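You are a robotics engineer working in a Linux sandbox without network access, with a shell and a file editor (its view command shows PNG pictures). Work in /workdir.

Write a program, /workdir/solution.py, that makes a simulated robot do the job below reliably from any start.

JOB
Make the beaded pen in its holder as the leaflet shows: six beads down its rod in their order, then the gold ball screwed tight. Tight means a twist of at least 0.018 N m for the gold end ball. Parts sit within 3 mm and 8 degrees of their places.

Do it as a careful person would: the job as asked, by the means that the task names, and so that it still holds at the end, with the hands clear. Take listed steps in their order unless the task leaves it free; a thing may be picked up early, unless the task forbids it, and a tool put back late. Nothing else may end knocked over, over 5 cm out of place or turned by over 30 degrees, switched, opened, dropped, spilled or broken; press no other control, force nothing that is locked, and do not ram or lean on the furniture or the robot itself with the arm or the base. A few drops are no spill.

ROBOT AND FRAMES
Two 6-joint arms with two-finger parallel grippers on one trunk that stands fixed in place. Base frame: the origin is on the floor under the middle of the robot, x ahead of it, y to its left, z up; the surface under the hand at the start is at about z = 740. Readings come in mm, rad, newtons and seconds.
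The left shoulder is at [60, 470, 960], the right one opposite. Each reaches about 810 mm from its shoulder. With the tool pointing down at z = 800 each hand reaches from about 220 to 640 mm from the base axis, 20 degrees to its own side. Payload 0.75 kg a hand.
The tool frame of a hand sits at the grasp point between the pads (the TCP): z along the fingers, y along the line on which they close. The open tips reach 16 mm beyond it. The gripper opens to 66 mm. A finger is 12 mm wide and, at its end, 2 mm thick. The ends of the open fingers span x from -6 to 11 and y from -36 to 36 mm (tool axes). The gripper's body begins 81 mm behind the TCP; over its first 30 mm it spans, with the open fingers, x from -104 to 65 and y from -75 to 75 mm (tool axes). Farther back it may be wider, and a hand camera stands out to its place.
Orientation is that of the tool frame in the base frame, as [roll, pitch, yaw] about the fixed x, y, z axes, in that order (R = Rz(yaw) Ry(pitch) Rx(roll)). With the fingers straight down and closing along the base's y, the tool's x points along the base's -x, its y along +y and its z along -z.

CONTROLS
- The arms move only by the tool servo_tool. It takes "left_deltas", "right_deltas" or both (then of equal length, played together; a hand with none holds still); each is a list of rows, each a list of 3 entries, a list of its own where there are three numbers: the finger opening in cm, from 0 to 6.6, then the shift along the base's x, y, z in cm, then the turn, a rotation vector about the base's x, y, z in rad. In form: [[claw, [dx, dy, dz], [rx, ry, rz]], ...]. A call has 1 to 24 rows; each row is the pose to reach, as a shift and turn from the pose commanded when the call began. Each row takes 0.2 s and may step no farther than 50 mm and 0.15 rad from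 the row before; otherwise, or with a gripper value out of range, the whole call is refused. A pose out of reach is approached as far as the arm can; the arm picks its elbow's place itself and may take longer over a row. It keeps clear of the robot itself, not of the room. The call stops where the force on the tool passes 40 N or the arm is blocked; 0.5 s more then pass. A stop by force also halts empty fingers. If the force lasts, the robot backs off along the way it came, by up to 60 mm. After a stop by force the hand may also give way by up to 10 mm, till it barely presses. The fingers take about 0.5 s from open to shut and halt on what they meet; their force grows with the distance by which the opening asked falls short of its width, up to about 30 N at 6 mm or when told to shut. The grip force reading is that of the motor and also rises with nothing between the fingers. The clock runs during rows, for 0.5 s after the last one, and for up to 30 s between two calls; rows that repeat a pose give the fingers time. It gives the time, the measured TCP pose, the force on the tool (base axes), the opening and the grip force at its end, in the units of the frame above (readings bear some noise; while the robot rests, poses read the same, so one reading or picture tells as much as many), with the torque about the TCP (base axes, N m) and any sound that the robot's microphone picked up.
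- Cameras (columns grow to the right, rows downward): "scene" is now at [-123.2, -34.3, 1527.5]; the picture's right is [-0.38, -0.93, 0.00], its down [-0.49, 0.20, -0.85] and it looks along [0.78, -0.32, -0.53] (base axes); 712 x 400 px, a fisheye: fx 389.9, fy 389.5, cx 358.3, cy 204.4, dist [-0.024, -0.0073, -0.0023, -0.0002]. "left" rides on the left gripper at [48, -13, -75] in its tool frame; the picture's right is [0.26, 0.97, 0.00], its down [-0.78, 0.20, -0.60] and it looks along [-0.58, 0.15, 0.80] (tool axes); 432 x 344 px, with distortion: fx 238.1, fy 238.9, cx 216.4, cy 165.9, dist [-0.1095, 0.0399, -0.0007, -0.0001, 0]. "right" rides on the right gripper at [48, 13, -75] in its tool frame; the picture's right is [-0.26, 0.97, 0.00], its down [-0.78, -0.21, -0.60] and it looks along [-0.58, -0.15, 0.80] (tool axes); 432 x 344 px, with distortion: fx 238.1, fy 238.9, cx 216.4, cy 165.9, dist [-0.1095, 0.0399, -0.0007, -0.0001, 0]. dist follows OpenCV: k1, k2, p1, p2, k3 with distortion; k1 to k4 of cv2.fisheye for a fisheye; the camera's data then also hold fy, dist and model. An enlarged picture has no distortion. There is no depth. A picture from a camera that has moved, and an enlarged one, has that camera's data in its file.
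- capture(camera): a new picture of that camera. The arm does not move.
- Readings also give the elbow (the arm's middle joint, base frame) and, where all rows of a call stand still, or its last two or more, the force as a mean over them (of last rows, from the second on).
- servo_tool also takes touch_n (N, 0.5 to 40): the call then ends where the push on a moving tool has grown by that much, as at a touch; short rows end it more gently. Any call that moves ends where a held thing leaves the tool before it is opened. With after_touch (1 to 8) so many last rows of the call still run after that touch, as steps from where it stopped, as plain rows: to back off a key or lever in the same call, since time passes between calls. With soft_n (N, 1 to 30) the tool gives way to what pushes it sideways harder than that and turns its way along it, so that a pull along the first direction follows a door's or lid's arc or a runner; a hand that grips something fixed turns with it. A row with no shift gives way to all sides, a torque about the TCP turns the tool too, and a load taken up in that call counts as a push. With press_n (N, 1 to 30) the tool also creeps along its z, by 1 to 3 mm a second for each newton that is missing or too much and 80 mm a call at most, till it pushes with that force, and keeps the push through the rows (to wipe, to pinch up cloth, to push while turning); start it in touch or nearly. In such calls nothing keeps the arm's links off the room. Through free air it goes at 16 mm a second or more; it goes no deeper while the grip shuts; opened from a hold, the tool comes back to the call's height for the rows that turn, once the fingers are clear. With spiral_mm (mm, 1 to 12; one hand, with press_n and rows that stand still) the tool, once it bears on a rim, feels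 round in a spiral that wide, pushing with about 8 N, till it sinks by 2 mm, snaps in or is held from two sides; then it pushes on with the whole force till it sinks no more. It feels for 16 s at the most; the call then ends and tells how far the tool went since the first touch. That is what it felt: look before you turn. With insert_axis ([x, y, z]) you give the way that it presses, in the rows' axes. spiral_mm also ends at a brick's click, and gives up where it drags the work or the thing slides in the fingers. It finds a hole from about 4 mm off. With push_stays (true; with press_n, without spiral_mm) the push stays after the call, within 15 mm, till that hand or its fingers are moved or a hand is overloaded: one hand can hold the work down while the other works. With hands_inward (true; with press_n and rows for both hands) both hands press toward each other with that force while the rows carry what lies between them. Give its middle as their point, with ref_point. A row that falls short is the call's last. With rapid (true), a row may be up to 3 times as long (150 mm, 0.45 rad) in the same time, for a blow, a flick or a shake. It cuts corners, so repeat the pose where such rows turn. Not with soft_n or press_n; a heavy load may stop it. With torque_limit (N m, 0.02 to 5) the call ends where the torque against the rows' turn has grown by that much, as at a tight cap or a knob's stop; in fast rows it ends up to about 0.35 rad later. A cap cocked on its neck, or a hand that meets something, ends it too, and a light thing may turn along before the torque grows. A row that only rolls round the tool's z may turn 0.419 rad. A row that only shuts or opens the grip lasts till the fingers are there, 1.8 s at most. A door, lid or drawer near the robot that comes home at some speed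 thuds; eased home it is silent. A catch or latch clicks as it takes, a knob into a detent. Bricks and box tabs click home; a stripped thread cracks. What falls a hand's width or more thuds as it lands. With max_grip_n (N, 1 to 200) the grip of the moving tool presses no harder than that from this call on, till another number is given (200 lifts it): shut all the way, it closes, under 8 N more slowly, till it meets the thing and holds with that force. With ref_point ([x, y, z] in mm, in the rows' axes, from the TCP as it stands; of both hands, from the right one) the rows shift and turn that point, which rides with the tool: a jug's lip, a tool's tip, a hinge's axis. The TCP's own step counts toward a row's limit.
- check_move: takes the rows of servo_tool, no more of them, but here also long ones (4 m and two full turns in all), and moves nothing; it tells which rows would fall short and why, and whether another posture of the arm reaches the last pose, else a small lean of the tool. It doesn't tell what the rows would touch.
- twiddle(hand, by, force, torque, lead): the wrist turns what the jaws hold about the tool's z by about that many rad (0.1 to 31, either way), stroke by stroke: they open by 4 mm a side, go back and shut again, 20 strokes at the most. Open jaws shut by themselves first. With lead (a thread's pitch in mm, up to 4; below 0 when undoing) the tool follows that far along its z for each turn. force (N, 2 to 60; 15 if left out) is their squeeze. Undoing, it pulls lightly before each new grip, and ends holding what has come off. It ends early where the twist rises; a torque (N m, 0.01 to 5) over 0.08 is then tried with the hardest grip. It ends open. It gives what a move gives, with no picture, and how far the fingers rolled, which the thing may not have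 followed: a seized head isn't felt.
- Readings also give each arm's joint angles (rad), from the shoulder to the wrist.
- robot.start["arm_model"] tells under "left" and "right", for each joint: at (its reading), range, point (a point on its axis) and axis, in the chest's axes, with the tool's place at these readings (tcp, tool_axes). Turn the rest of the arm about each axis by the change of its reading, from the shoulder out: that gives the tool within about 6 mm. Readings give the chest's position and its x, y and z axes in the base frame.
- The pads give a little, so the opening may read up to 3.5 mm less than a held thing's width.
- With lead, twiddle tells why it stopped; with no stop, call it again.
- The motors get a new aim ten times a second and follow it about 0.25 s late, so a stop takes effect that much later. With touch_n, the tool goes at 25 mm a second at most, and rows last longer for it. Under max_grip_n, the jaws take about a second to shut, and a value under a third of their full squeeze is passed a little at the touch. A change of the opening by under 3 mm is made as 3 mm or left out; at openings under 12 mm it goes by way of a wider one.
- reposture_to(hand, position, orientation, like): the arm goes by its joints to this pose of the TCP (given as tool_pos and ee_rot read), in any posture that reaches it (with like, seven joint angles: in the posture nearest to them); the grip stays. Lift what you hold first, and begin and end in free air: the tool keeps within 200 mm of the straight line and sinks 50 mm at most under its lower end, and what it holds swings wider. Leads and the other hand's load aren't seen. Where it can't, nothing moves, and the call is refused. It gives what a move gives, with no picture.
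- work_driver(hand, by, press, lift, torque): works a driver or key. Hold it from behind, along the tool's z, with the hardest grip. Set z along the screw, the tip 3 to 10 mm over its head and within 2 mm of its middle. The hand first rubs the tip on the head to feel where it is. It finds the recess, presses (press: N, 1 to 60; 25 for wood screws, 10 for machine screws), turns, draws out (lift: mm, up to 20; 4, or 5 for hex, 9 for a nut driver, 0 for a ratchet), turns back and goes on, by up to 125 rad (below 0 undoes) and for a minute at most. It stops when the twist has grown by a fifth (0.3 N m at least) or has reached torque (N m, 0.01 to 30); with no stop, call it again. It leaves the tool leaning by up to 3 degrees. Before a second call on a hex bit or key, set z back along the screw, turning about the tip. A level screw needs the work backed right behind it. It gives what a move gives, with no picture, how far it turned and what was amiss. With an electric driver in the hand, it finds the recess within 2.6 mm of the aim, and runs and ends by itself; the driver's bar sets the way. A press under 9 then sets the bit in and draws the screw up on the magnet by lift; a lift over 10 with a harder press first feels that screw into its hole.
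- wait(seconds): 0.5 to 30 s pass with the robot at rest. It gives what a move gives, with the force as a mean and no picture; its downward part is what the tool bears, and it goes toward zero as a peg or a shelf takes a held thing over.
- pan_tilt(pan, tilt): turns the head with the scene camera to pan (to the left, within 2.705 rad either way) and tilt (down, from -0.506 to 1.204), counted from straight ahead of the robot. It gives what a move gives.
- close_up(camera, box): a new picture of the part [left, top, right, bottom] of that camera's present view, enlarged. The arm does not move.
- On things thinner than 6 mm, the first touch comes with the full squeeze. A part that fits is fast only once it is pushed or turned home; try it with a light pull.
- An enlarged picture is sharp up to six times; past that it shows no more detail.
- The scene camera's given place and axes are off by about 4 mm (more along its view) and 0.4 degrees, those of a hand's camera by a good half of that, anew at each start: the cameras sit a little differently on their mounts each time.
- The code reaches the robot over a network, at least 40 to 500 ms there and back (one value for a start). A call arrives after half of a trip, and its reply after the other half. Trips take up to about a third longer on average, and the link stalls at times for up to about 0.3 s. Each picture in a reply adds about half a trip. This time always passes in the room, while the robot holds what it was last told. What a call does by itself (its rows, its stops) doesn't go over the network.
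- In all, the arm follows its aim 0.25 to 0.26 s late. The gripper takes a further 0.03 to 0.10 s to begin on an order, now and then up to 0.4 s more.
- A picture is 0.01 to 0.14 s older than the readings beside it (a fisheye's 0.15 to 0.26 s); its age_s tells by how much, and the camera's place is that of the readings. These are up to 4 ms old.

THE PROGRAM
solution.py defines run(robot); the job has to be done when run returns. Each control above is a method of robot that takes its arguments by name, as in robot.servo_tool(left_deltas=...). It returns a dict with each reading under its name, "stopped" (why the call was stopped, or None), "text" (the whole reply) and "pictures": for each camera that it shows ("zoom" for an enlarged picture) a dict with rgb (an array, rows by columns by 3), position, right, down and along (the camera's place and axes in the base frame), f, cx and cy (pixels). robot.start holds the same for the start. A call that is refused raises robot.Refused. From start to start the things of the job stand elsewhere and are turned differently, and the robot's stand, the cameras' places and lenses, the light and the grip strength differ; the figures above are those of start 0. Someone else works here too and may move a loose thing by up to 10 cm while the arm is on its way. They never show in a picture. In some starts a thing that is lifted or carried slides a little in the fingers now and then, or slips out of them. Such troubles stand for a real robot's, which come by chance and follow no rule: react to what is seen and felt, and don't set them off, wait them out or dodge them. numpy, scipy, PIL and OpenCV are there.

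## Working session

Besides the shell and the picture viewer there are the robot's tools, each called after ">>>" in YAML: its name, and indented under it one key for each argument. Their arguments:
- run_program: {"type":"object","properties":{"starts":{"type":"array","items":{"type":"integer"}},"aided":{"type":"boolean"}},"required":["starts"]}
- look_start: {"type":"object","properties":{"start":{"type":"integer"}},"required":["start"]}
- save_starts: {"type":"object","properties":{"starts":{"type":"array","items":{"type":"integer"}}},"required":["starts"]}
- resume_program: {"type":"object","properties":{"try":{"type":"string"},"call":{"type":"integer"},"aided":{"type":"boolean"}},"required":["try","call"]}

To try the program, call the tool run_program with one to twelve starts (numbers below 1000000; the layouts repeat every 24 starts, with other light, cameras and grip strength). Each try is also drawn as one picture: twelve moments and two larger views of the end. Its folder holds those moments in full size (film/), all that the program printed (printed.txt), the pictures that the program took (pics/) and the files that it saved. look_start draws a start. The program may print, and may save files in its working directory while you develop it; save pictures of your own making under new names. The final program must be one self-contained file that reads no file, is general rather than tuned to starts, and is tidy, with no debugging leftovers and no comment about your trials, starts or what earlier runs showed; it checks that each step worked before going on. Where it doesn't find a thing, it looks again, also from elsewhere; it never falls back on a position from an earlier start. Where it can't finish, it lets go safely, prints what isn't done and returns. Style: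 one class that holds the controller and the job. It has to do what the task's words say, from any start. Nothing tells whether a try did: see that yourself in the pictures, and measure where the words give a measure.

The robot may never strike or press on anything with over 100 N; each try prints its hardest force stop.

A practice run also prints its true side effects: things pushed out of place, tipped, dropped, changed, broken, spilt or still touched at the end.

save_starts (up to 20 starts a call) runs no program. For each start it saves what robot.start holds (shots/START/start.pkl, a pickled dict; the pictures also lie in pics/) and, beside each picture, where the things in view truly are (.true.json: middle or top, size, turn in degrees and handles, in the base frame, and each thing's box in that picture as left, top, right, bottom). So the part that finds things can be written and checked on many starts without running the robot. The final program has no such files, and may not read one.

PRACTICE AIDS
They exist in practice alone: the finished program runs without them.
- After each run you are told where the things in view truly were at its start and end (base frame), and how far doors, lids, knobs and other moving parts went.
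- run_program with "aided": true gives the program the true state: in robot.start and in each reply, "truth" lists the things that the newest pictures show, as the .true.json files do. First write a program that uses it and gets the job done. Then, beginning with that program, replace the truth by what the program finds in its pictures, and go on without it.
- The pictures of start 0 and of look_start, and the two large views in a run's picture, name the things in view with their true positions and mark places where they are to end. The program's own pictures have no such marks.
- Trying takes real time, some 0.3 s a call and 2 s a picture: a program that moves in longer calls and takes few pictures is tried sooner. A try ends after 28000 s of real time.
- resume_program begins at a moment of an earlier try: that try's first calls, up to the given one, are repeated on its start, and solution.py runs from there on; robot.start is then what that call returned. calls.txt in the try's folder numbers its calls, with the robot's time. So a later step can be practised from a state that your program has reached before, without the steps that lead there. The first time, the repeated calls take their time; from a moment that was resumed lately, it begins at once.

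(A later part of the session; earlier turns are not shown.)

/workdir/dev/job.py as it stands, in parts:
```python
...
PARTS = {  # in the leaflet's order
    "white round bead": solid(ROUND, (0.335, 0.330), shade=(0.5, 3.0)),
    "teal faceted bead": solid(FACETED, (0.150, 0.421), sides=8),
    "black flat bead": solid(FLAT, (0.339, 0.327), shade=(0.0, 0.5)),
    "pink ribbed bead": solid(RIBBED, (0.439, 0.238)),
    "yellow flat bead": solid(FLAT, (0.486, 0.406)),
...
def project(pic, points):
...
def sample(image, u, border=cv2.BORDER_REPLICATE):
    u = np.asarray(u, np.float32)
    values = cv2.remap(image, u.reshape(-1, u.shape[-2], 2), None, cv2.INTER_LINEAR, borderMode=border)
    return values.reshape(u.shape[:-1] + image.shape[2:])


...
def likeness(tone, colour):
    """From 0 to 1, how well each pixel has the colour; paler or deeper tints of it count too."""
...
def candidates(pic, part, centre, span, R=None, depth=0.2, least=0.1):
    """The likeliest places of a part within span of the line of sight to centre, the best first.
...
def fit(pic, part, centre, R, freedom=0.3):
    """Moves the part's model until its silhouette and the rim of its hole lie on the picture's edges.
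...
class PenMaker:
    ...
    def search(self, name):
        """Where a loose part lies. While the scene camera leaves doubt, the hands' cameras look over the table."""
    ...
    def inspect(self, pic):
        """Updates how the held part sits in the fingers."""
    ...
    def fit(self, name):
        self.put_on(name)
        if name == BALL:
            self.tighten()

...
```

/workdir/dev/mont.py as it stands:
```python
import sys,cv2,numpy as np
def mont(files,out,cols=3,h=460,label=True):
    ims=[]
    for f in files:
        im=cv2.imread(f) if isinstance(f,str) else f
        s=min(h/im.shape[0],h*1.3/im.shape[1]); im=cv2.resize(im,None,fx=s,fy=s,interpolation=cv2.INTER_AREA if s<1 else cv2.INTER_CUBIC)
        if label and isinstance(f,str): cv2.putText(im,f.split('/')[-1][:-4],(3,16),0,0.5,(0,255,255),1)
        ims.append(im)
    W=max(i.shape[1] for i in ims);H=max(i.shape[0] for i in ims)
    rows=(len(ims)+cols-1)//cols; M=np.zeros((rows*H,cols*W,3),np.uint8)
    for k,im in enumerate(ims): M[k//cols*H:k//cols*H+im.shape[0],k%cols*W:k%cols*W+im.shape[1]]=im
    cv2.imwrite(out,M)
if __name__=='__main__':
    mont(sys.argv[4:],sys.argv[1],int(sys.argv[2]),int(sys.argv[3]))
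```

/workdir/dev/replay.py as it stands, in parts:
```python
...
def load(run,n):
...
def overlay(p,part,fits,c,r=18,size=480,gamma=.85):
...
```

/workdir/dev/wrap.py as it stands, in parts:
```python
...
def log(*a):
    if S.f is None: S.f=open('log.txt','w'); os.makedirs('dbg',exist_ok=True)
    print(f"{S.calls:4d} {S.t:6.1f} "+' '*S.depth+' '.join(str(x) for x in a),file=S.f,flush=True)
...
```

```bash
cd /workdir && cut -c1-240 runs/050_start218/log.txt | awk '/> put_on/{f=1} f' | sed -n 1,60p
```

```text
  36  137.5 > put_on r white round bead
  38  142.3  = move err=[-1.0 0.2 -0.3] dq=[0 -4 6 2 -3 0] -++-++ sag=[1 20 17 0 0] drag=[5 14 4]
  40  142.3  = survey pen=[534.0 20.0] boards=[([536.0, 208.0], 0), ([530.0, -184.0], 26)] gree[570 -197 768]0.79 blac[544 -147 763]0.79 red [531 -246 766]0.78 purp[488 70 748]0.76 blue[564 235 766]0.74 teal[423 246 748]0.73 yell[484 -149 7
  40  142.3  = is_on whit False whit@40:[603.0, 6.0, 748.0] t0 y-27
  40  142.3  > pick r white round bead
  40  142.3   > search r white round bead
  40  142.3   = plan_grasp left heading=-60 radial=-39 tilt=51 op=32.91454466805902 merit=-5.2
  42  153.2   = move err=[-0.6 -0.3 -4.9] dq=[1 10 -4 4 -1 -6] -+++-- sag=[0 16 13 1 -4] drag=[5 12 2]
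  43  153.2   recog #6 whit NONE
  44  153.2   recog #7 whit NONE
  44  153.2   RAISE RuntimeError("the white round bead isn't where it seemed to be")
  44  153.2  RAISE RuntimeError("the white round bead isn't where it seemed to be")
  44  153.2 > clear_hand l
  46  162.2  = move err=[-0.1 -0.3 3.6] dq=[2 -2 -8 -3 4 5] --++-+ sag=[1 15 9 1 -2] drag=[5 11 2]
  46  162.2 > put_on l white round bead
  48  162.2  = survey pen=[534.0 20.0] boards=[([536.0, 208.0], 0), ([530.0, -184.0], 26)] blac[544 -147 763]0.80 red [531 -246 766]0.80 gree[570 -197 768]0.79 purp[488 70 748]0.75 teal[423 246 748]0.74 blue[564 235 766]0.73 yell[483 -148 7
  48  162.2  = is_on whit False whit@48:[603.0, 6.0, 748.0] t0 y-27
  48  162.2  > pick l white round bead
  48  162.2   > search l white round bead
  50  171.3    = move err=[0.0 1.3 -3.7] dq=[-2 6 4 0 2 4] -+-++- sag=[0 17 11 1 -1] drag=[5 10 3]
  51  171.3    = identify purp[474 58 748]0.77 whit[600 7 748]0.75 gree[563 -210 762]0.71 blac[536 -161 757]0.70 red [524 -260 760]0.68 yell[474 -164 757]0.62 gold[570 -17 748]0.38 pink[554 -7 750]0.32
  51  171.3   = plan_grasp left heading=-65 radial=-39 tilt=51 op=28.914544668059023 merit=-1.5
  53  178.3   = move err=[0.3 1.7 -3.4] dq=[-1 3 4 3 -6 -12] -+++-- sag=[0 18 12 3 -3] drag=[5 10 3]
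  54  178.3   recog #8 whit d=[16.6 11.5 5.8] tool=[20.5 17.7 53.1] axis=[-1.9 -0.6]+ sc=0.44 hole=0.67 1.3s
  54  178.3   = plan_grasp left heading=-60 radial=-38 tilt=47 op=32.91454466805902 merit=-0.8
  56  185.3   = move err=[-1.1 -1.2 0.9] dq=[2 -2 0 0 3 -6] ++++-- sag=[0 18 12 3 -2] drag=[5 10 3]
  57  185.3   recog #9 whit d=[-1.1 -3.2 7.4] tool=[18.9 -0.4 57.6] axis=[-1.7 -0.5]+ sc=0.49 hole=0.83 1.4s
  57  185.3   > close_in l whit . [4.0 0.0 11.5] R
  58  189.0    = move err=[-3.3 0.6 -2.6] dq=[0 -3 11 0 7 -1] ++--++ sag=[1 16 16 3 1] drag=[5 10 6]
  59  190.3    = move err=[0.9 -0.6 -0.1] dq=[0 4 -6 0 -2 4] ++---+ sag=[1 18 12 3 0] drag=[5 10 6]
  60  190.3    track #10 whit d=[-2.0 -3.4 0.6] tool=[16.3 -4.0 23.1] axis=[-1.6 -0.6]+ sc=0.55 hole=0.84 0.1s
  61  192.4    = move err=[1.0 2.2 -0.4] dq=[-4 -1 3 0 1 -3] ++-+-- sag=[-1 18 14 3 0] drag=[5 10 6]
  62  193.7    = move err=[2.0 2.2 -0.9] dq=[-5 4 -7 -5 5 3] ++---+ sag=[-4 18 14 1 3] drag=[5 10 6]
  63  195.0    = move err=[1.4 0.6 -0.6] dq=[-1 5 -11 -16 4 16] +-++-- sag=[-4 19 10 -5 5] drag=[5 11 9]
  64  196.3    = move err=[-1.1 -2.6 0.3] dq=[3 4 -7 5 3 -2] +-++-- sag=[-3 22 6 -2 7] drag=[5 11 9]
  65  197.5    = move err=[-0.5 -2.1 0.2] dq=[5 0 -1 -8 -8 5] --++-- sag=[-1 22 6 -6 7] drag=[6 11 9]
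  66  198.8    = move err=[-0.9 -1.8 -0.4] dq=[4 1 1 -2 -7 6] --+++- sag=[1 22 6 -7 4] drag=[6 11 9]
  67  198.8    track #11 whit d=[-0.3 0.3 0.1] tool=[4.8 1.5 9.8] axis=[-0.9 -0.7]+ sc=0.60 hole=0.69 0.1s
  68  200.8    = move err=[2.1 3.2 0.4] dq=[-6 -2 2 3 3 -15] ----+- sag=[-2 22 7 -6 6] drag=[6 11 9]
  69  202.2    = move err=[-1.7 -4.0 1.9] dq=[7 1 -8 -11 1 28] +-++-+ sag=[0 22 4 -10 6] drag=[4 11 11]
  70  203.5    = move err=[-0.2 -0.4 1.3] dq=[-1 -1 -2 5 6 3] --+++- sag=[0 22 3 -7 8] drag=[4 11 11]
  71  203.5    track #12 whit d=[0.3 -0.3 -0.3] tool=[5.0 -0.2 12.1] axis=[-1.0 0.8]+ sc=0.57 hole=0.51 0.0s
  72  205.8   = set_fingers 0 -> 17.5 F=[3.3 -2.1 -0.6] M=0.004
  72  205.8   > lift l
  73  207.6    = move err=[-1.6 2.9 -9.4] dq=[-1 10 5 -8 -3 -1] --+-++ sag=[0 27 6 -10 7] drag=[4 11 11]
  74  209.3    = move err=[-2.4 1.9 -7.3] dq=[-1 5 11 7 0 -9] --+-++ sag=[0 30 12 -6 6] drag=[4 11 11]
  75  209.3   track #13 whit d=[0.1 0.4 0.5] tool=[4.7 0.2 12.3] axis=[7.2 -1.0]+ sc=0.63 hole=0.00 0.0s
  75  209.3   recog #14 whit NONE
  75  209.3   = inspect c=[4.7 0.2 12.3] lean=51.5 side=4.6 op=17.5 whit@75:[602.0, 9.0, 781.0] t1 y-28
  75  209.3  > thread l
  77  215.7   = move err=[-0.4 -0.1 5.0] dq=[1 -9 3 -7 -5 12] -++--+ sag=[0 27 14 -10 5] drag=[4 14 11]
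  77  215.7   > find_rod l [524.9 10.5 918.6] 12
  79  217.3    rod #15 merit=2.45 d=[3.8 3.5 -0.1]
  81  220.1    rod #16 merit=1.79 d=[1.6 6.0 1.7]
  81  220.1    locate [527.1 16.4 920.1] d=[2.2 5.9 1.5] axis=[0.1 0.0] misfit=0.3
  82  222.6   = find_rod [527.2 16.4 920.1] skew=[4.5 -1.0 0.0]
  82  222.6   > align l [527.2 16.4 920.1]
  83  224.1    = move err=[-0.6 -0.5 2.6] dq=[1 -5 3 0 -5 -8] -++--- sag=[1 24 15 -10 2] drag=[4 14 11]
  84  225.4    = move err=[-0.1 -0.3 0.8] dq=[0 -1 -3 12 5 -7] -++--+ sag=[1 24 14 -4 5] drag=[4 14 11]
  85  225.4    track #17 whit d=[-0.1 0.2 -0.0] tool=[4.9 0.3 12.1] axis=[-5.0 -5.0]+ sc=0.56 hole=0.00 0.0s
```

```bash
cd /workdir && ls runs/050_start218/dbg/*.jpg | sed -n 6,14p; python3 dev/mont.py /tmp/m.png 4 330 $(ls runs/050_start218/dbg/*.jpg | sed -n 6,13p)
```

```text
runs/050_start218/dbg/006_43_recog_whit.jpg
runs/050_start218/dbg/007_44_recog_whit.jpg
runs/050_start218/dbg/008_54_recog_whit.jpg
runs/050_start218/dbg/009_57_recog_whit.jpg
runs/050_start218/dbg/010_60_track_whit.jpg
runs/050_start218/dbg/011_67_track_whit.jpg
runs/050_start218/dbg/012_71_track_whit.jpg
runs/050_start218/dbg/013_75_track_whit.jpg
runs/050_start218/dbg/014_75_recog_whit.jpg
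```

View /tmp/m.png

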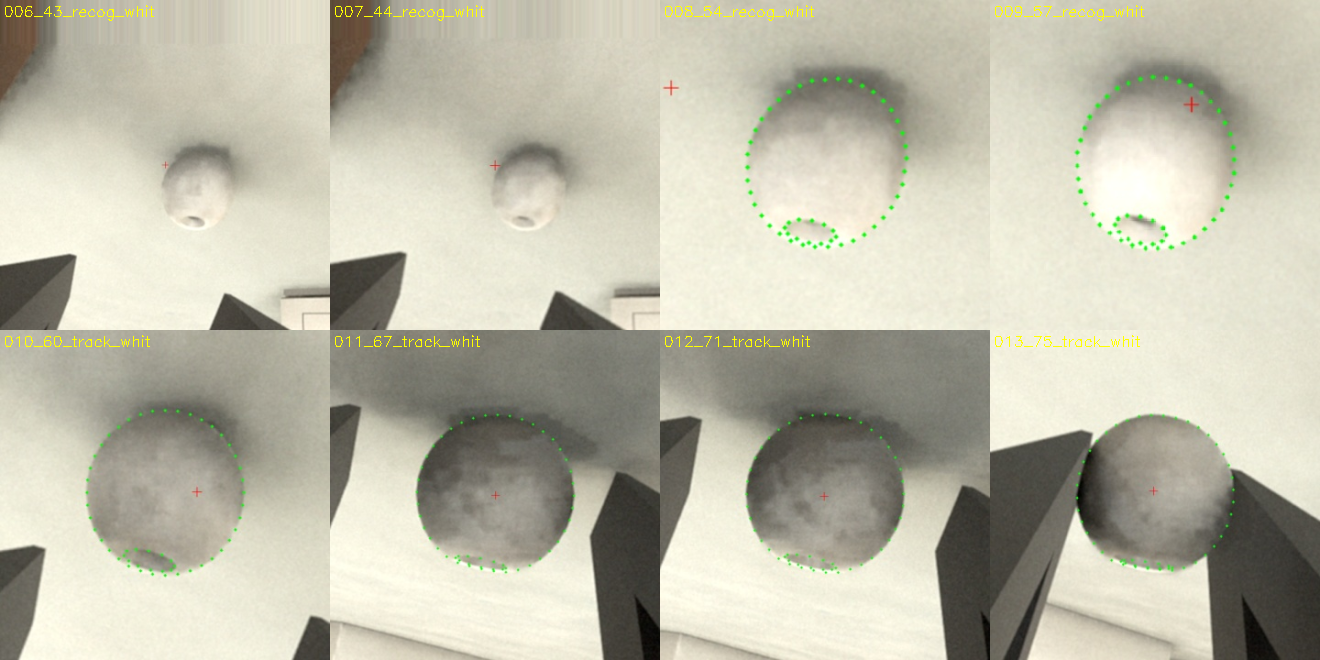

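```bash
cd /workdir && cat dev/replay.py; sed -n 1,300p dev/parts/2_vision.py
```

```text
"""load pictures that wrap.py kept"""
import sys,pickle,glob; sys.path.insert(0,'/workdir/dev')
import numpy as np,cv2
import job
from job import *
np.set_printoptions(linewidth=200,precision=2,suppress=True)
def load(run,n):
    kind,p,a=pickle.load(open(f'/workdir/runs/{run}/dbg/{n:03d}.pkl' if isinstance(n,int) else n,'rb'))
    p['rgb']=cv2.imdecode(p.pop('png'),1)[:,:,::-1].copy(); clear=cv2.imdecode(p.pop('clear'),0).astype(np.float32)
    q=develop(p,[])
    # same white as in the run
    rgb=cv2.GaussianBlur(p['rgb'].astype(np.float32),(0,0),0.7)+2
    some=rgb[::4,::4][cv2.dilate(clear,np.ones((7,7)))[::4,::4]>0]
    grey=some[(np.ptp(some,axis=1)<0.13*some.sum(1))&(some.sum(1)>210)]
    white=np.median(grey,0) if len(grey)>100 else np.float32([140,133,118])
    q['tone']=rgb/white; q['clear']=clear; q['white']=white
    return kind,q,a
def pt(u,k): return tuple(np.round((np.asarray(u)+.5)*k-.5).astype(int))
def overlay(p,part,fits,c,r=18,size=480,gamma=.85):
    k=3; im=cv2.resize((255*np.clip(p['rgb']/np.percentile(p['rgb'],99.5),0,1)**gamma).astype(np.uint8),None,fx=k,fy=k,interpolation=cv2.INTER_CUBIC)
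    for f,col in zip(fits,((0,255,0),(255,0,0),(0,0,255))):
        if f is None: continue
        for u in project(p,outline(p,f.centre+part.vertices@f.R.T,60)[0]): cv2.circle(im,pt(u,k),2,col,-1)
        ax=f.R[:,2]*np.sign(f.R[:,2]@(p['position']-f.centre))
        for u in project(p,mouth(part,f.centre,ax)): cv2.circle(im,pt(u,k),2,col,-1)
    s=int(k*r*p['f']/((c-p['position'])@p['along'])); im=cv2.getRectSubPix(im,(2*s,2*s),tuple(float(x) for x in project(p,c)*k))
    return cv2.resize(im,(size,size),interpolation=cv2.INTER_AREA)[:,:,::-1].copy()


# ---------------------------------------------------------------- pictures

def camera_axes(pic):
    return np.transpose([pic[key] for key in CAMERA_AXES])


def mounted(pic, mount, p, R):
    """The picture with the pose of a camera that has this mount on a tool at p and R."""
    return dict(pic, position=p + R @ mount[0], **dict(zip(CAMERA_AXES, (R @ mount[1]).T)))


def project(pic, points):
    d = np.asarray(points, float) - pic["position"]
    x = np.stack([d @ pic["right"], d @ pic["down"]], -1) / np.maximum(d @ pic["along"], 1.0)[..., None]
    r = np.linalg.norm(x, axis=-1, keepdims=True) + 1e-12
    if pic.get("model") == "fisheye":
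        t = np.arctan(r)
        x = x * t / r * (1 + sum(k * t ** (2 * i + 2) for i, k in enumerate(pic["dist"])))
    elif "dist" in pic:
        x = x * (1 + pic["dist"][0] * r**2 + pic["dist"][1] * r**4)
    return x * [pic["f"], pic.get("fy", pic["f"])] + [pic["cx"], pic["cy"]]


def ray(pic, u):
    u = np.asarray(u, float)
    x, y = u[..., :1] - pic["cx"], u[..., 1:] - pic["cy"]
    return unit(pic["f"] * pic["along"] + x * pic["right"] + y * pic["down"])


def at_height(origin, direction, z):
    return origin + direction * (z - origin[2]) / direction[..., 2:]


def sample(image, u, border=cv2.BORDER_REPLICATE):
    u = np.asarray(u, np.float32)
    values = cv2.remap(image, u.reshape(-1, u.shape[-2], 2), None, cv2.INTER_LINEAR, borderMode=border)
    return values.reshape(u.shape[:-1] + image.shape[2:])


def develop(pic, whites, covers=()):
    """Adds "tone", the colours relative to the grey table, and "clear", which is 0 on the covering bodies.

    whites collects the table's colour over that camera's pictures. Pale wood may pass for it, so a cool one is used.
    """
    rgb = cv2.GaussianBlur(pic["rgb"].astype(np.float32), (0, 0), 0.7) + 2
    clear = np.ones(rgb.shape[:2], np.float32)
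    for corners in covers:
        cv2.fillConvexPoly(clear, cv2.convexHull(np.round(project(pic, corners)).astype(np.int32)), 0)
    some = rgb[::4, ::4][clear[::4, ::4] > 0]
    grey = some[(np.ptp(some, axis=1) < 0.13 * some.sum(1)) & (some.sum(1) > 210)]
    if len(grey) > 100 or not whites:
        whites.append(np.median(grey if len(grey) > 100 else some, 0))
    tints = sorted((colour / colour.sum() for colour in whites), key=lambda tint: tint[0] - tint[2])
    white = tints[len(tints) // 4] * whites[-1].sum()
    return dict(pic, tone=rgb / white, clear=cv2.erode(clear, np.ones((7, 7))))


def facing(pic, centre, scale, span, up=None):
    """The picture as a camera aimed straight at the centre would show it, with scale pixels to the mm."""
    along = unit(centre - pic["position"])
    down = unit(across(pic["down"] if up is None else -up, along))
    half = int(scale * span)
    view = dict(position=pic["position"], right=np.cross(down, along), down=down, along=along, cx=half, cy=half,
                f=scale * np.linalg.norm(centre - pic["position"]))
    u = project(pic, pic["position"] + 100 * ray(view, pixels(view)))
    smooth = cv2.GaussianBlur(pic["tone"], (0, 0), max(0.5 * pic["f"] / view["f"], 0.3))
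    return dict(view, tone=sample(smooth, u), clear=sample(pic["clear"], u, cv2.BORDER_CONSTANT))


def likeness(tone, colour):
    """From 0 to 1, how well each pixel has the colour; paler or deeper tints of it count too."""
    shade = tone.mean(-1)
    off = tone[..., :2] / (3 * shade[..., None]) - colour.tint
    hue = np.array(colour.tint) - 1 / 3
    if np.linalg.norm(hue) > 0.05:
        deeper = off @ unit(hue)
        off = off - (deeper * np.where(deeper > 0, 0.75, 0.45))[..., None] * unit(hue)
    lit = np.clip((shade - colour.shade[0]) / 0.1 + 1, 0, 1) * np.clip((colour.shade[1] - shade) / 0.1, 0, 1)
    return (np.exp(-0.5 * (off**2).sum(-1) / 0.025**2) * lit).astype(np.float32)


def grain(view, faint):
    """Edge directions as the cosine and sine of their doubled angle, faded where an edge is faint."""
    root = np.sqrt(view["tone"])
    root -= 0.9 * cv2.GaussianBlur(root, (0, 0), 3)
    gx, gy = cv2.Sobel(root, cv2.CV_32F, 1, 0) / 8, cv2.Sobel(root, cv2.CV_32F, 0, 1) / 8
    xx, yy, xy = (gx * gx).sum(2), (gy * gy).sum(2), (gx * gy).sum(2)
    weight = view["clear"] / (xx + yy + faint**2)
    return (xx - yy) * weight, 2 * xy * weight


def stencil(points, values):
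    """A filter kernel that holds the values at the points."""
    k = int(np.abs(points).max()) + 4
    kernel = np.zeros((2 * k + 1, 2 * k + 1, values.shape[1]), np.float32)
    x, y = np.round(points + k).astype(int).T
    np.add.at(kernel, (y, x), values)
    return cv2.GaussianBlur(kernel, (0, 0), 0.9)


def match(field, points, normals, weights):
    """For each place in the picture, how well its edges run along an outline laid there."""
    nx, ny = normals.T
    kernel = stencil(points, (weights * np.array([nx * nx - ny * ny, 2 * nx * ny])).T)
    return sum(cv2.filter2D(field[i], -1, kernel[..., i]) for i in (0, 1))


def pixels(view):
    return np.dstack(np.meshgrid(*[np.arange(2 * view["cx"] + 1)] * 2))


def within(view, radius):
    return np.linalg.norm(pixels(view) - view["cx"], axis=2) <= radius


def outline(pic, corners, count):
    """Evenly spaced points on the silhouette of a convex body, and their outward normals in the picture."""
    u = project(pic, corners)
    hull = cv2.convexHull(u.astype(np.float32), returnPoints=False)[:, 0]
    hull = np.append(hull, hull[0])
    step = np.diff(u[hull], axis=0) + 1e-9
    run = np.concatenate([[0], np.cumsum(np.linalg.norm(step, axis=1))])
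    marks = (np.arange(count) + 0.5) / count * run[-1]
    k = np.searchsorted(run, marks) - 1
    t = ((marks - run[k]) / np.diff(run)[k])[:, None]
    return corners[hull[k]] * (1 - t) + corners[hull[k + 1]] * t, unit(step[k])[:, ::-1] * [1, -1]


def edges(pic, u, normals, reach, colour=None):
    """Offsets in pixels and merits of the three best colour steps along each normal, with the colour on its inside."""
    s = np.arange(-reach - 14, reach + 14, 0.5)
    beside = np.linspace(-2.4, 2.4, 5)[:, None, None] * (normals[:, ::-1] * [1, -1])[:, None, None]
    tone = sample(pic["tone"], u[:, None, None] + s[:, None] * normals[:, None, None] + beside).mean(1)
    fine, coarse = (gaussian_filter1d(2 * np.sqrt(tone), width, axis=1, order=1) for width in (1.6, 6))
    step = np.maximum(((fine - 0.8 * coarse) * fine).sum(2), 0) / (np.linalg.norm(fine, axis=2) + 1e-9)
    peak = (step >= np.roll(step, 1, 1)) & (step > np.roll(step, -1, 1)) & (np.abs(s) <= reach)
    merit = peak * step**2 / (step**2 + 0.009**2)
    if colour:
        like = likeness(tone, colour)
        merit *= 0.82 + 0.18 * (np.roll(like, 16, 1) - np.roll(like, -6, 1))
    i, k = np.arange(len(u))[:, None], np.clip(np.argsort(-merit, 1)[:, :3], 1, len(s) - 2)
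    a, b, c = step[i, k - 1], step[i, k], step[i, k + 1]
    return s[k] + 0.25 * (a - c) / np.minimum(a - 2 * b + c, -1e-9) * peak[i, k], merit[i, k]


def visible(pic, u):
    return sample(pic["clear"], u, cv2.BORDER_CONSTANT) > 0.99


def leverage(pic, points, normals, pivot):
    """Pixels by which each outline point moves along its normal, per mm of shift and per rad of turn."""
    d = points - pic["position"]
    depth = (d @ pic["along"])[:, None]
    n = normals[:, :1] * pic["right"] + normals[:, 1:] * pic["down"]
    per_mm = (n - (n * d).sum(1, keepdims=True) / depth * pic["along"]) * pic["f"] / depth
    return np.c_[per_mm, np.cross(points - pivot, per_mm)]


def consensus(J, offsets, merits, width, stiffness, rest, draws=1):
    """The x, drawn toward rest, for which most rows of J x come within width of one of their offsets.

    It is sought from x = 0 and from random draws of the offsets. Also gives the merit that each row attains.
    """
    weights = merits * (np.random.default_rng(0).random((draws, *merits.shape)) < 0.15)
    weights[0] = merits * np.exp(-0.5 * (offsets / (3 * width)) ** 2)
    for ease in (2.5, 1.6, 1.2, 1, 1):
        A = (J.T * weights.sum(2)[:, None]) @ J + np.diag(stiffness)
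        x = np.linalg.solve(A, ((weights * offsets).sum(2) @ J + stiffness * rest)[..., None])[..., 0]
        weights = merits * np.exp(-0.5 * ((offsets - (x @ J.T)[..., None]) / (ease * width)) ** 2)
    best = (weights.max(2).sum(1) - 0.5 * (x - rest) ** 2 @ stiffness / width**2).argmax()
    return x[best], weights[best].max(1)


def mouth(part, centre, axis, radius=MOUTH_RADIUS):
    """Points on the rim of the hole at the end to which the axis points."""
    t = np.arange(24)[:, None] * np.pi / 12
    a = unit(np.cross(axis, [0.3, 0.9, 0.1]))[..., None, :]
    axis = axis[..., None, :]
    return centre + axis * part.half + radius * (a * np.cos(t) + np.cross(axis, a) * np.sin(t))


def candidates(pic, part, centre, span, R=None, depth=0.2, least=0.1):
    """The likeliest places of a part within span of the line of sight to centre, the best first.

    Its distance may differ by the share depth. Without its axes R the part is sought as a ball.
    """
    scale = 2.5
    view = facing(pic, centre, scale, span + 16)
    field, like = grain(view, 0.008), likeness(view["tone"], part) * view["clear"]
    points, normals = CIRCLE * part.size * scale, CIRCLE
    if R is not None:
        points, normals = outline(view, centre + part.vertices @ R.T, 90)
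        points = project(view, points) - view["cx"]
    area, found = within(view, span * scale), []
    for zoom in np.exp(np.linspace(-depth, depth, 2 * int(np.ceil(depth / 0.05)) + 1)):
        k = int(np.abs(points).max() * zoom)
        inside = np.zeros((2 * k + 1,) * 2, np.float32)
        cv2.fillConvexPoly(inside, np.int32(np.round(0.8 * zoom * points + k)), 1)
        merit = match(field, points * zoom, normals, 1 / 90) * cv2.filter2D(like, -1, inside / inside.sum()) * area
        _, top, _, u = cv2.minMaxLoc(merit)
        found.append((top, view["position"] + ray(view, u) * view["f"] / scale / zoom))
    return [place for top, place in sorted(found, key=lambda f: -f[0]) if top > least]


def fit(pic, part, centre, R, freedom=0.3):
    """Moves the part's model until its silhouette and the rim of its hole lie on the picture's edges.

    score and hole tell which share of the two lies on an edge; freedom is how far R may be wrong.
    """
    scale = pic["f"] / ((centre - pic["position"]) @ pic["along"])
    first = centre, R
    for reach, draws in ((1.6, 60), (1.0, 60), (0.4, 1)):
        points, normals = outline(pic, centre + part.vertices @ R.T, 72)
        steps = edges(pic, project(pic, points), normals, max(reach * scale, 2), part)
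        toward = R[:, 2] @ unit(pic["position"] - centre)
        if toward < -0.3 or toward > 0.3 and part is not PARTS[BALL]:
            rim, rim_normals = outline(pic, mouth(part, centre, R[:, 2] * np.sign(toward)), 24)
            steps = np.concatenate([steps, edges(pic, project(pic, rim), rim_normals, max(reach * scale / 2, 2))], 1)
            points, normals = np.r_[points, rim], np.r_[normals, rim_normals]
        stiffness, rest = 0.5 / np.repeat([15, freedom], 3) ** 2, np.r_[first[0] - centre, rotvec(first[1] @ R.T)]
        x, good = consensus(leverage(pic, points, normals, centre), *steps, 0.2 + 0.05 * (1 + reach) * scale,
                            stiffness, rest, draws)
        centre, R = centre + x[:3], Rotation.from_rotvec(x[3:]).as_matrix() @ R
    seen = visible(pic, project(pic, points[:72]))
    seen = seen / max(seen.sum(), 30)
    colour = likeness(sample(pic["tone"], project(pic, centre + 0.7 * (points[:72] - centre))), part) @ seen
    score = (0.7 * good[:72] @ seen + 0.3 * good[:72].mean()) * min(colour / 0.33, 1)
    return Record(centre=centre, R=R, axis=R[:, 2], score=score, hole=good[72:].sum() / 24)


def hole_direction(pic, part, centre):
    """The direction from the part's middle in which the rim of a hole shows best."""
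    k = np.arange(5000) + 0.5
    z = 1 - k / 2500
    axes = np.c_[np.sqrt(1 - z * z) * np.cos(k * 2.39996), np.sqrt(1 - z * z) * np.sin(k * 2.39996), z]
    axes = axes[axes @ unit(pic["position"] - centre) > 0.3]
    light = np.log(pic["tone"].mean(2))
    rings = [project(pic, mouth(part, centre, axes, MOUTH_RADIUS + more)) for more in (-0.4, 0.4, 1.0)]
    inner, outer, beyond = (sample(light, ring) for ring in rings)
    contrast = np.sqrt(np.abs(inner - outer) + 0.01) - np.sqrt(np.abs(beyond - outer) + 0.01)
    return axes[(contrast * visible(pic, rings[2])).mean(1).argmax()]


def track(pic, part, centre, R, span, freedom=0.3):
    """The pose of a part that should lie within span of centre, turned about as R; None if it doesn't show."""
    starts = candidates(pic, part, centre, span, R, depth=span / np.linalg.norm(centre - pic["position"]))
    fits = [fit(pic, part, start, R, freedom=freedom) for start in (centre, *starts[:2])]
    best = max(fits, key=lambda f: f.score + f.hole)
    return best if best.score > 0.35 and np.linalg.norm(best.centre - centre) < span + 3 else None


def round_about(direction):
    return unit(np.c_[CIRCLE[::15], np.full(6, 3)]) @ frame(direction).T


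def recognise(pic, part, centre, span, axis=UP):
    """The pose of a part within span of centre, whichever way it is turned; None if it doesn't show."""
    starts = candidates(pic, part, centre, span, frame(axis))[:3] + candidates(pic, part, centre, span)[:2]
    if not starts:
        return None
    spins = [turn("z", a) for a in ((0, 0.26, 0.52) if part.sides == 8 else (0,))]

    def merit(f):
        """A hole that shows counts for a pose; a bead's hole that should show and doesn't counts against it."""
        due = np.interp(abs(f.axis @ unit(pic["position"] - f.centre)), (0.3, 0.5), (0, part is not PARTS[BALL]))
        return f.score + max(f.hole - 0.3, due * (f.hole - 0.3)) + 0.1 * (f.axis @ axis > 0.96)

    def best_fit(middles, axes, *rivals):
        fits = [fit(pic, part, m, frame(a) @ spin) for m, a, spin in product(middles, axes, spins)]
        return max([*rivals, *fits], key=merit)

    best = best_fit(starts, [axis])
    if best.score < 0.55 or best.hole < 0.5:
        middle = best.centre if best.score > 0.4 else starts[0]
        for guess in (-hole_direction(pic, part, middle), *round_about(axis), *np.c_[CIRCLE[::8], np.zeros(12)]):
            best = best_fit([middle, *candidates(pic, part, middle, 6, frame(guess))[:1]], [guess], best)
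        best = best_fit([best.centre], round_about(best.axis), best)
    return best if best.score > 0.35 else None


def last_bead(pic, centre, span):
    """The middle of the bead that tops the full stack, or None if it doesn't show within span of centre."""
    seen = track(pic, PARTS[LAST_BEAD], centre, np.eye(3), span, freedom=0.05)
    return seen.centre if seen else None


def rod_merit(view, r, length, slant):
    """For each place, how much it looks like the round, glinting top of a grey bar that hangs from it at this slant."""
    field, light = grain(view, 0.014), cv2.GaussianBlur(np.log(view["tone"].min(2)), (0, 0), 0.15 * r)
    ring = np.zeros((2 * int(r) + 1,) * 2, np.uint8)
    glint = light - cv2.dilate(light, cv2.circle(ring, (int(r),) * 2, int(0.75 * r), 1))
    glint = np.clip(cv2.dilate(glint * view["clear"], np.ones((7, 7))) / 0.15, 0, 1)
    cap = np.array([(np.cos(a), -np.sin(a)) for a in np.linspace(0.3, np.pi - 0.3, 15)])
    top = match(field, cap * r, cap, 0.7 / 15) + 0.8 * glint
    shaft, beyond = np.arange(0, length), np.arange(-4.5 * r, -1.3 * r)
    weights = np.r_[np.full(len(shaft), 1 / len(shaft)), np.full(len(beyond), -0.5 / len(beyond))]
    grey, merits = likeness(view["tone"], STEEL), []
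    for down, right in ((np.array([np.sin(a), np.cos(a)]), np.array([np.cos(a), -np.sin(a)])) for a in slant):
```

```bash
cd /workdir/dev && python3 - <<'E'
from replay import *
for n in (6,7,8,9):
    kind,p,a=load('050_start218',n); name,centre,args,k=a; part=PARTS[name]; span=args[0]
    print(n,'white',p['white'],p['white']/p['white'].sum())
    for R in (np.eye(3),None):
        c=candidates(p,part,centre,span,R,least=0.02)
        print('  ',[(x-centre).round(0).tolist() for x in c[:4]], len(candidates(p,part,centre,span,R)))
        for x in c[:3]:
            f=fit(p,part,x,np.eye(3)); u=project(p,x+part.vertices*0.6); t=sample(p['tone'],u); 
            print('     ',(f.centre-centre).round(1),round(f.score,2),round(f.hole,2),'like',likeness(t,part).mean().round(2),'tint',(t.mean(0)/t.mean(0).sum()).round(3),'shade',t.mean().round(2))
E
```

```text
6 white [154.44 152.08 136.88] [0.35 0.34 0.31]
   [[6.0, 9.0, 7.0], [10.0, 5.0, 5.0], [2.0, 13.0, 10.0], [-2.0, 17.0, 12.0]] 9
      [ 4.1 10.8  8.1] 0.34 0.8 like 1.0 tint [0.34 0.33 0.33] shade 0.97
      [ 4.1 10.8  8.1] 0.33 0.8 like 1.0 tint [0.34 0.33 0.33] shade 0.99
      [ 4.1 10.8  8.1] 0.34 0.81 like 1.0 tint [0.34 0.33 0.33] shade 0.96
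   [[6.0, 9.0, 8.0], [2.0, 13.0, 10.0], [10.0, 5.0, 4.0], [-2.0, 17.0, 12.0]] 9
      [ 4.2 10.7  8. ] 0.28 0.54 like 1.0 tint [0.34 0.33 0.33] shade 0.98
      [ 4.1 10.8  8.1] 0.34 0.81 like 1.0 tint [0.34 0.33 0.33] shade 0.96
      [ 4.1 10.8  8.1] 0.33 0.8 like 1.0 tint [0.34 0.33 0.33] shade 0.98
7 white [146.16 143.81 129.42] [0.35 0.34 0.31]
   [[2.0, 13.0, 10.0], [9.0, 4.0, 5.0], [-1.0, 18.0, 12.0], [6.0, 9.0, 8.0]] 9
      [ 4.6 10.2  7.6] 0.32 0.79 like 0.99 tint [0.34 0.33 0.33] shade 0.95
      [8.  5.8 6.1] 0.32 0.28 like 0.99 tint [0.34 0.33 0.33] shade 0.97
      [ 4.5 10.2  7.7] 0.32 0.8 like 0.99 tint [0.34 0.33 0.33] shade 0.93
   [[-1.0, 18.0, 12.0], [2.0, 13.0, 10.0], [9.0, 4.0, 5.0], [5.0, 8.0, 8.0]] 9
      [ 4.5 10.2  7.7] 0.32 0.8 like 0.99 tint [0.34 0.33 0.33] shade 0.93
      [ 4.6 10.2  7.6] 0.32 0.79 like 0.99 tint [0.34 0.33 0.33] shade 0.95
      [8.  5.8 6.1] 0.32 0.28 like 0.99 tint [0.34 0.33 0.33] shade 0.97
8 white [143.65 141.5  127.73] [0.35 0.34 0.31]
   [[14.0, 14.0, 8.0], [18.0, 9.0, 5.0], [23.0, 5.0, 2.0], [11.0, 19.0, 10.0]] 9
      [16.6 11.5  5.8] 0.45 0.66 like 0.99 tint [0.34 0.33 0.33] shade 0.95
      [16.6 11.5  5.8] 0.44 0.65 like 0.99 tint [0.34 0.33 0.33] shade 0.96
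      [23.   4.9  1.9] 0.24 0.74 like 0.99 tint [0.34 0.33 0.33] shade 0.97
   [[14.0, 14.0, 8.0], [19.0, 10.0, 5.0], [23.0, 5.0, 2.0], [11.0, 19.0, 10.0]] 9
      [16.6 11.5  5.8] 0.45 0.66 like 0.99 tint [0.34 0.33 0.33] shade 0.95
      [16.5 11.6  5.9] 0.46 0.27 like 0.99 tint [0.34 0.33 0.33] shade 0.97
      [23.   4.9  1.9] 0.24 0.74 like 0.99 tint [0.34 0.33 0.33] shade 0.97
9 white [155.65 153.44 138.68] [0.35 0.34 0.31]
   [[7.0, -15.0, 0.0], [-3.0, -0.0, 9.0], [4.0, -10.0, 4.0], [0.0, -5.0, 6.0]] 9
      [  4.1 -10.6   3.1] 0.31 0.66 like 1.0 tint [0.34 0.33 0.34] shade 1.15
      [-1.1 -3.2  7.4] 0.5 0.83 like 1.0 tint [0.34 0.33 0.34] shade 1.09
      [  4.  -10.4   3.1] 0.31 0.68 like 1.0 tint [0.34 0.33 0.34] shade 1.14
   [[7.0, -15.0, 0.0], [-3.0, -0.0, 9.0], [3.0, -11.0, 4.0], [-6.0, 5.0, 12.0]] 9
      [  4.1 -10.6   3.1] 0.31 0.66 like 1.0 tint [0.34 0.33 0.34] shade 1.15
      [-1.1 -3.2  7.4] 0.5 0.83 like 1.0 tint [0.34 0.33 0.34] shade 1.09
      [  3.9 -10.3   3.2] 0.31 0.39 like 1.0 tint [0.34 0.33 0.34] shade 1.14
```

```bash
cd /workdir && python3 - <<'E'
import re,glob,numpy as np,collections
D=collections.defaultdict(list); none=collections.Counter()
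for f in sorted(glob.glob('runs/03[0-3]*/log.txt')+glob.glob('runs/04*/log.txt')+glob.glob('runs/05*/log.txt')):
    for l in open(f):
        m=re.search(r'(recog|track) #(\d+) (\w{4}) (NONE|d=.*sc=([\d.]+) hole=([\d.]+))',l)
        if m:
            if m.group(4)=='NONE': none[m.group(1),m.group(3)]+=1
            else: D[m.group(1),m.group(3)].append((float(m.group(5)),float(m.group(6))))
for k in sorted(D):
    a=np.array(D[k]); low=a[a[:,0]<0.47]
    print(k,len(a),'none',none[k],np.percentile(a[:,0],[0,2,10,50]).round(2),'holes of low:',low[:,1].round(1)[:14])
E
grep -h "Setback" runs/04[13]_start*/printed.txt runs/034_start*/printed.txt | cut -c1-70 | sort | uniq -c | sort -rn
```

```text
('recog', 'blac') 71 none 1 [0.74 0.77 0.83 0.9 ] holes of low: []
('recog', 'gold') 116 none 13 [0.44 0.5  0.64 0.86] holes of low: [0.]
('recog', 'pink') 176 none 14 [0.39 0.44 0.6  0.67] holes of low: [0.1 0.8 0.7 0.7 0. ]
('recog', 'purp') 51 none 4 [0.63 0.69 0.72 0.82] holes of low: []
('recog', 'teal') 57 none 4 [0.61 0.65 0.78 0.86] holes of low: []
('recog', 'whit') 75 none 33 [0.36 0.39 0.45 0.64] holes of low: [0.7 0.6 0.7 0.7 0.6 0.9 0.7 0.7 0.4]
('recog', 'yell') 78 none 5 [0.46 0.52 0.71 0.82] holes of low: [0.1 0.3]
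('track', 'blac') 281 none 3 [0.4  0.71 0.79 0.86] holes of low: [0.8]
('track', 'gold') 2411 none 2 [0.41 0.69 0.82 0.89] holes of low: [0. 0. 0.]
('track', 'pink') 408 none 6 [0.37 0.58 0.64 0.72] holes of low: [0.]
('track', 'purp') 1749 none 4 [0.46 0.5  0.55 0.66] holes of low: [0.1]
('track', 'teal') 227 none 0 [0.45 0.68 0.73 0.83] holes of low: [0.5]
('track', 'whit') 268 none 4 [0.38 0.41 0.52 0.61] holes of low: [0.6 0.8 0.3 0.7 0.8 0.8 0.7 0.6 0.8 0.8]
('track', 'yell') 274 none 0 [0.61 0.68 0.74 0.83] holes of low: []
      9 Setback: a pose is out of reach
      6 Setback: the white round bead isn't where it seemed to be
      6 Setback: the right arm stopped short: stopped in row 4 (right hand): t
      4 Setback: the pink ribbed bead isn't where it seemed to be
      4 Setback: the left arm stopped short: stopped in row 4 (left hand): the
      3 Setback: the right arm stopped short: stopped in row 1 (right hand): t
      3 Setback: the part has turned in the fingers
      2 Setback: the right arm stopped short: stopped in row 6 (right hand): t
      2 Setback: the purple round bead isn't where it seemed to be
      2 Setback: the part was jammed on a peg
      1 Setback: the white round bead is out of reach
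      1 Setback: the teal faceted bead isn't where it seemed to be
      1 Setback: the right arm stopped short: stopped in row 2 (right hand): t
      1 Setback: the pink ribbed bead is nowhere to be seen
      1 Setback: the part isn't in the fingers
      1 Setback: the left arm stopped short: stopped in row 7 (left hand): the
      1 Setback: the left arm stopped short: stopped in row 1 (left hand): the
      1 Setback: the last bead doesn't show on the rod
```

```bash
cd /workdir/dev && cat > bench_none.py <<'E'
"""what do the fits score on the pictures where nothing was accepted?"""
from replay import *
import re,textwrap,inspect
ns=dict(vars(job))
for fn in (job.track,job.recognise): exec(inspect.getsource(fn).replace('best.score > 0.35','best.score > 0'),ns)
todo=[]
for f in sorted(glob.glob('../runs/03[0-3]*/log.txt')+glob.glob('../runs/04*/log.txt')+glob.glob('../runs/05*/log.txt')):
    for l in open(f):
        m=re.search(r'(recog|track) #(\d+) (\w{4}) NONE',l)
        if m: todo.append((f.split('/')[2],int(m.group(2))))
ims=[]
for run,n in todo:
    try: kind,p,a=load(run,n)
    except Exception as e: continue
    name,centre,args,k=a; part=PARTS[name]
    f=ns['track' if kind=='track' else 'recognise'](p,part,centre,*args,**k)
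    if f and f.score>0.2:
        im=overlay(p,part,[f],f.centre,r=22,size=220); cv2.putText(im,f'{kind[0]} {name[:4]} {f.score:.2f} {f.hole:.2f}',(3,15),0,.5,(0,0,255),1); cv2.putText(im,f'{run} {n}',(3,212),0,.45,(255,0,0),1); ims.append(im)
print(len(todo),len(ims))
while len(ims)%7: ims.append(ims[0]*0)
cv2.imwrite('/tmp/m.png',np.vstack([np.hstack(ims[i:i+7]) for i in range(0,len(ims),7)]))
E
python3 bench_none.py
```

```text
93 37
```

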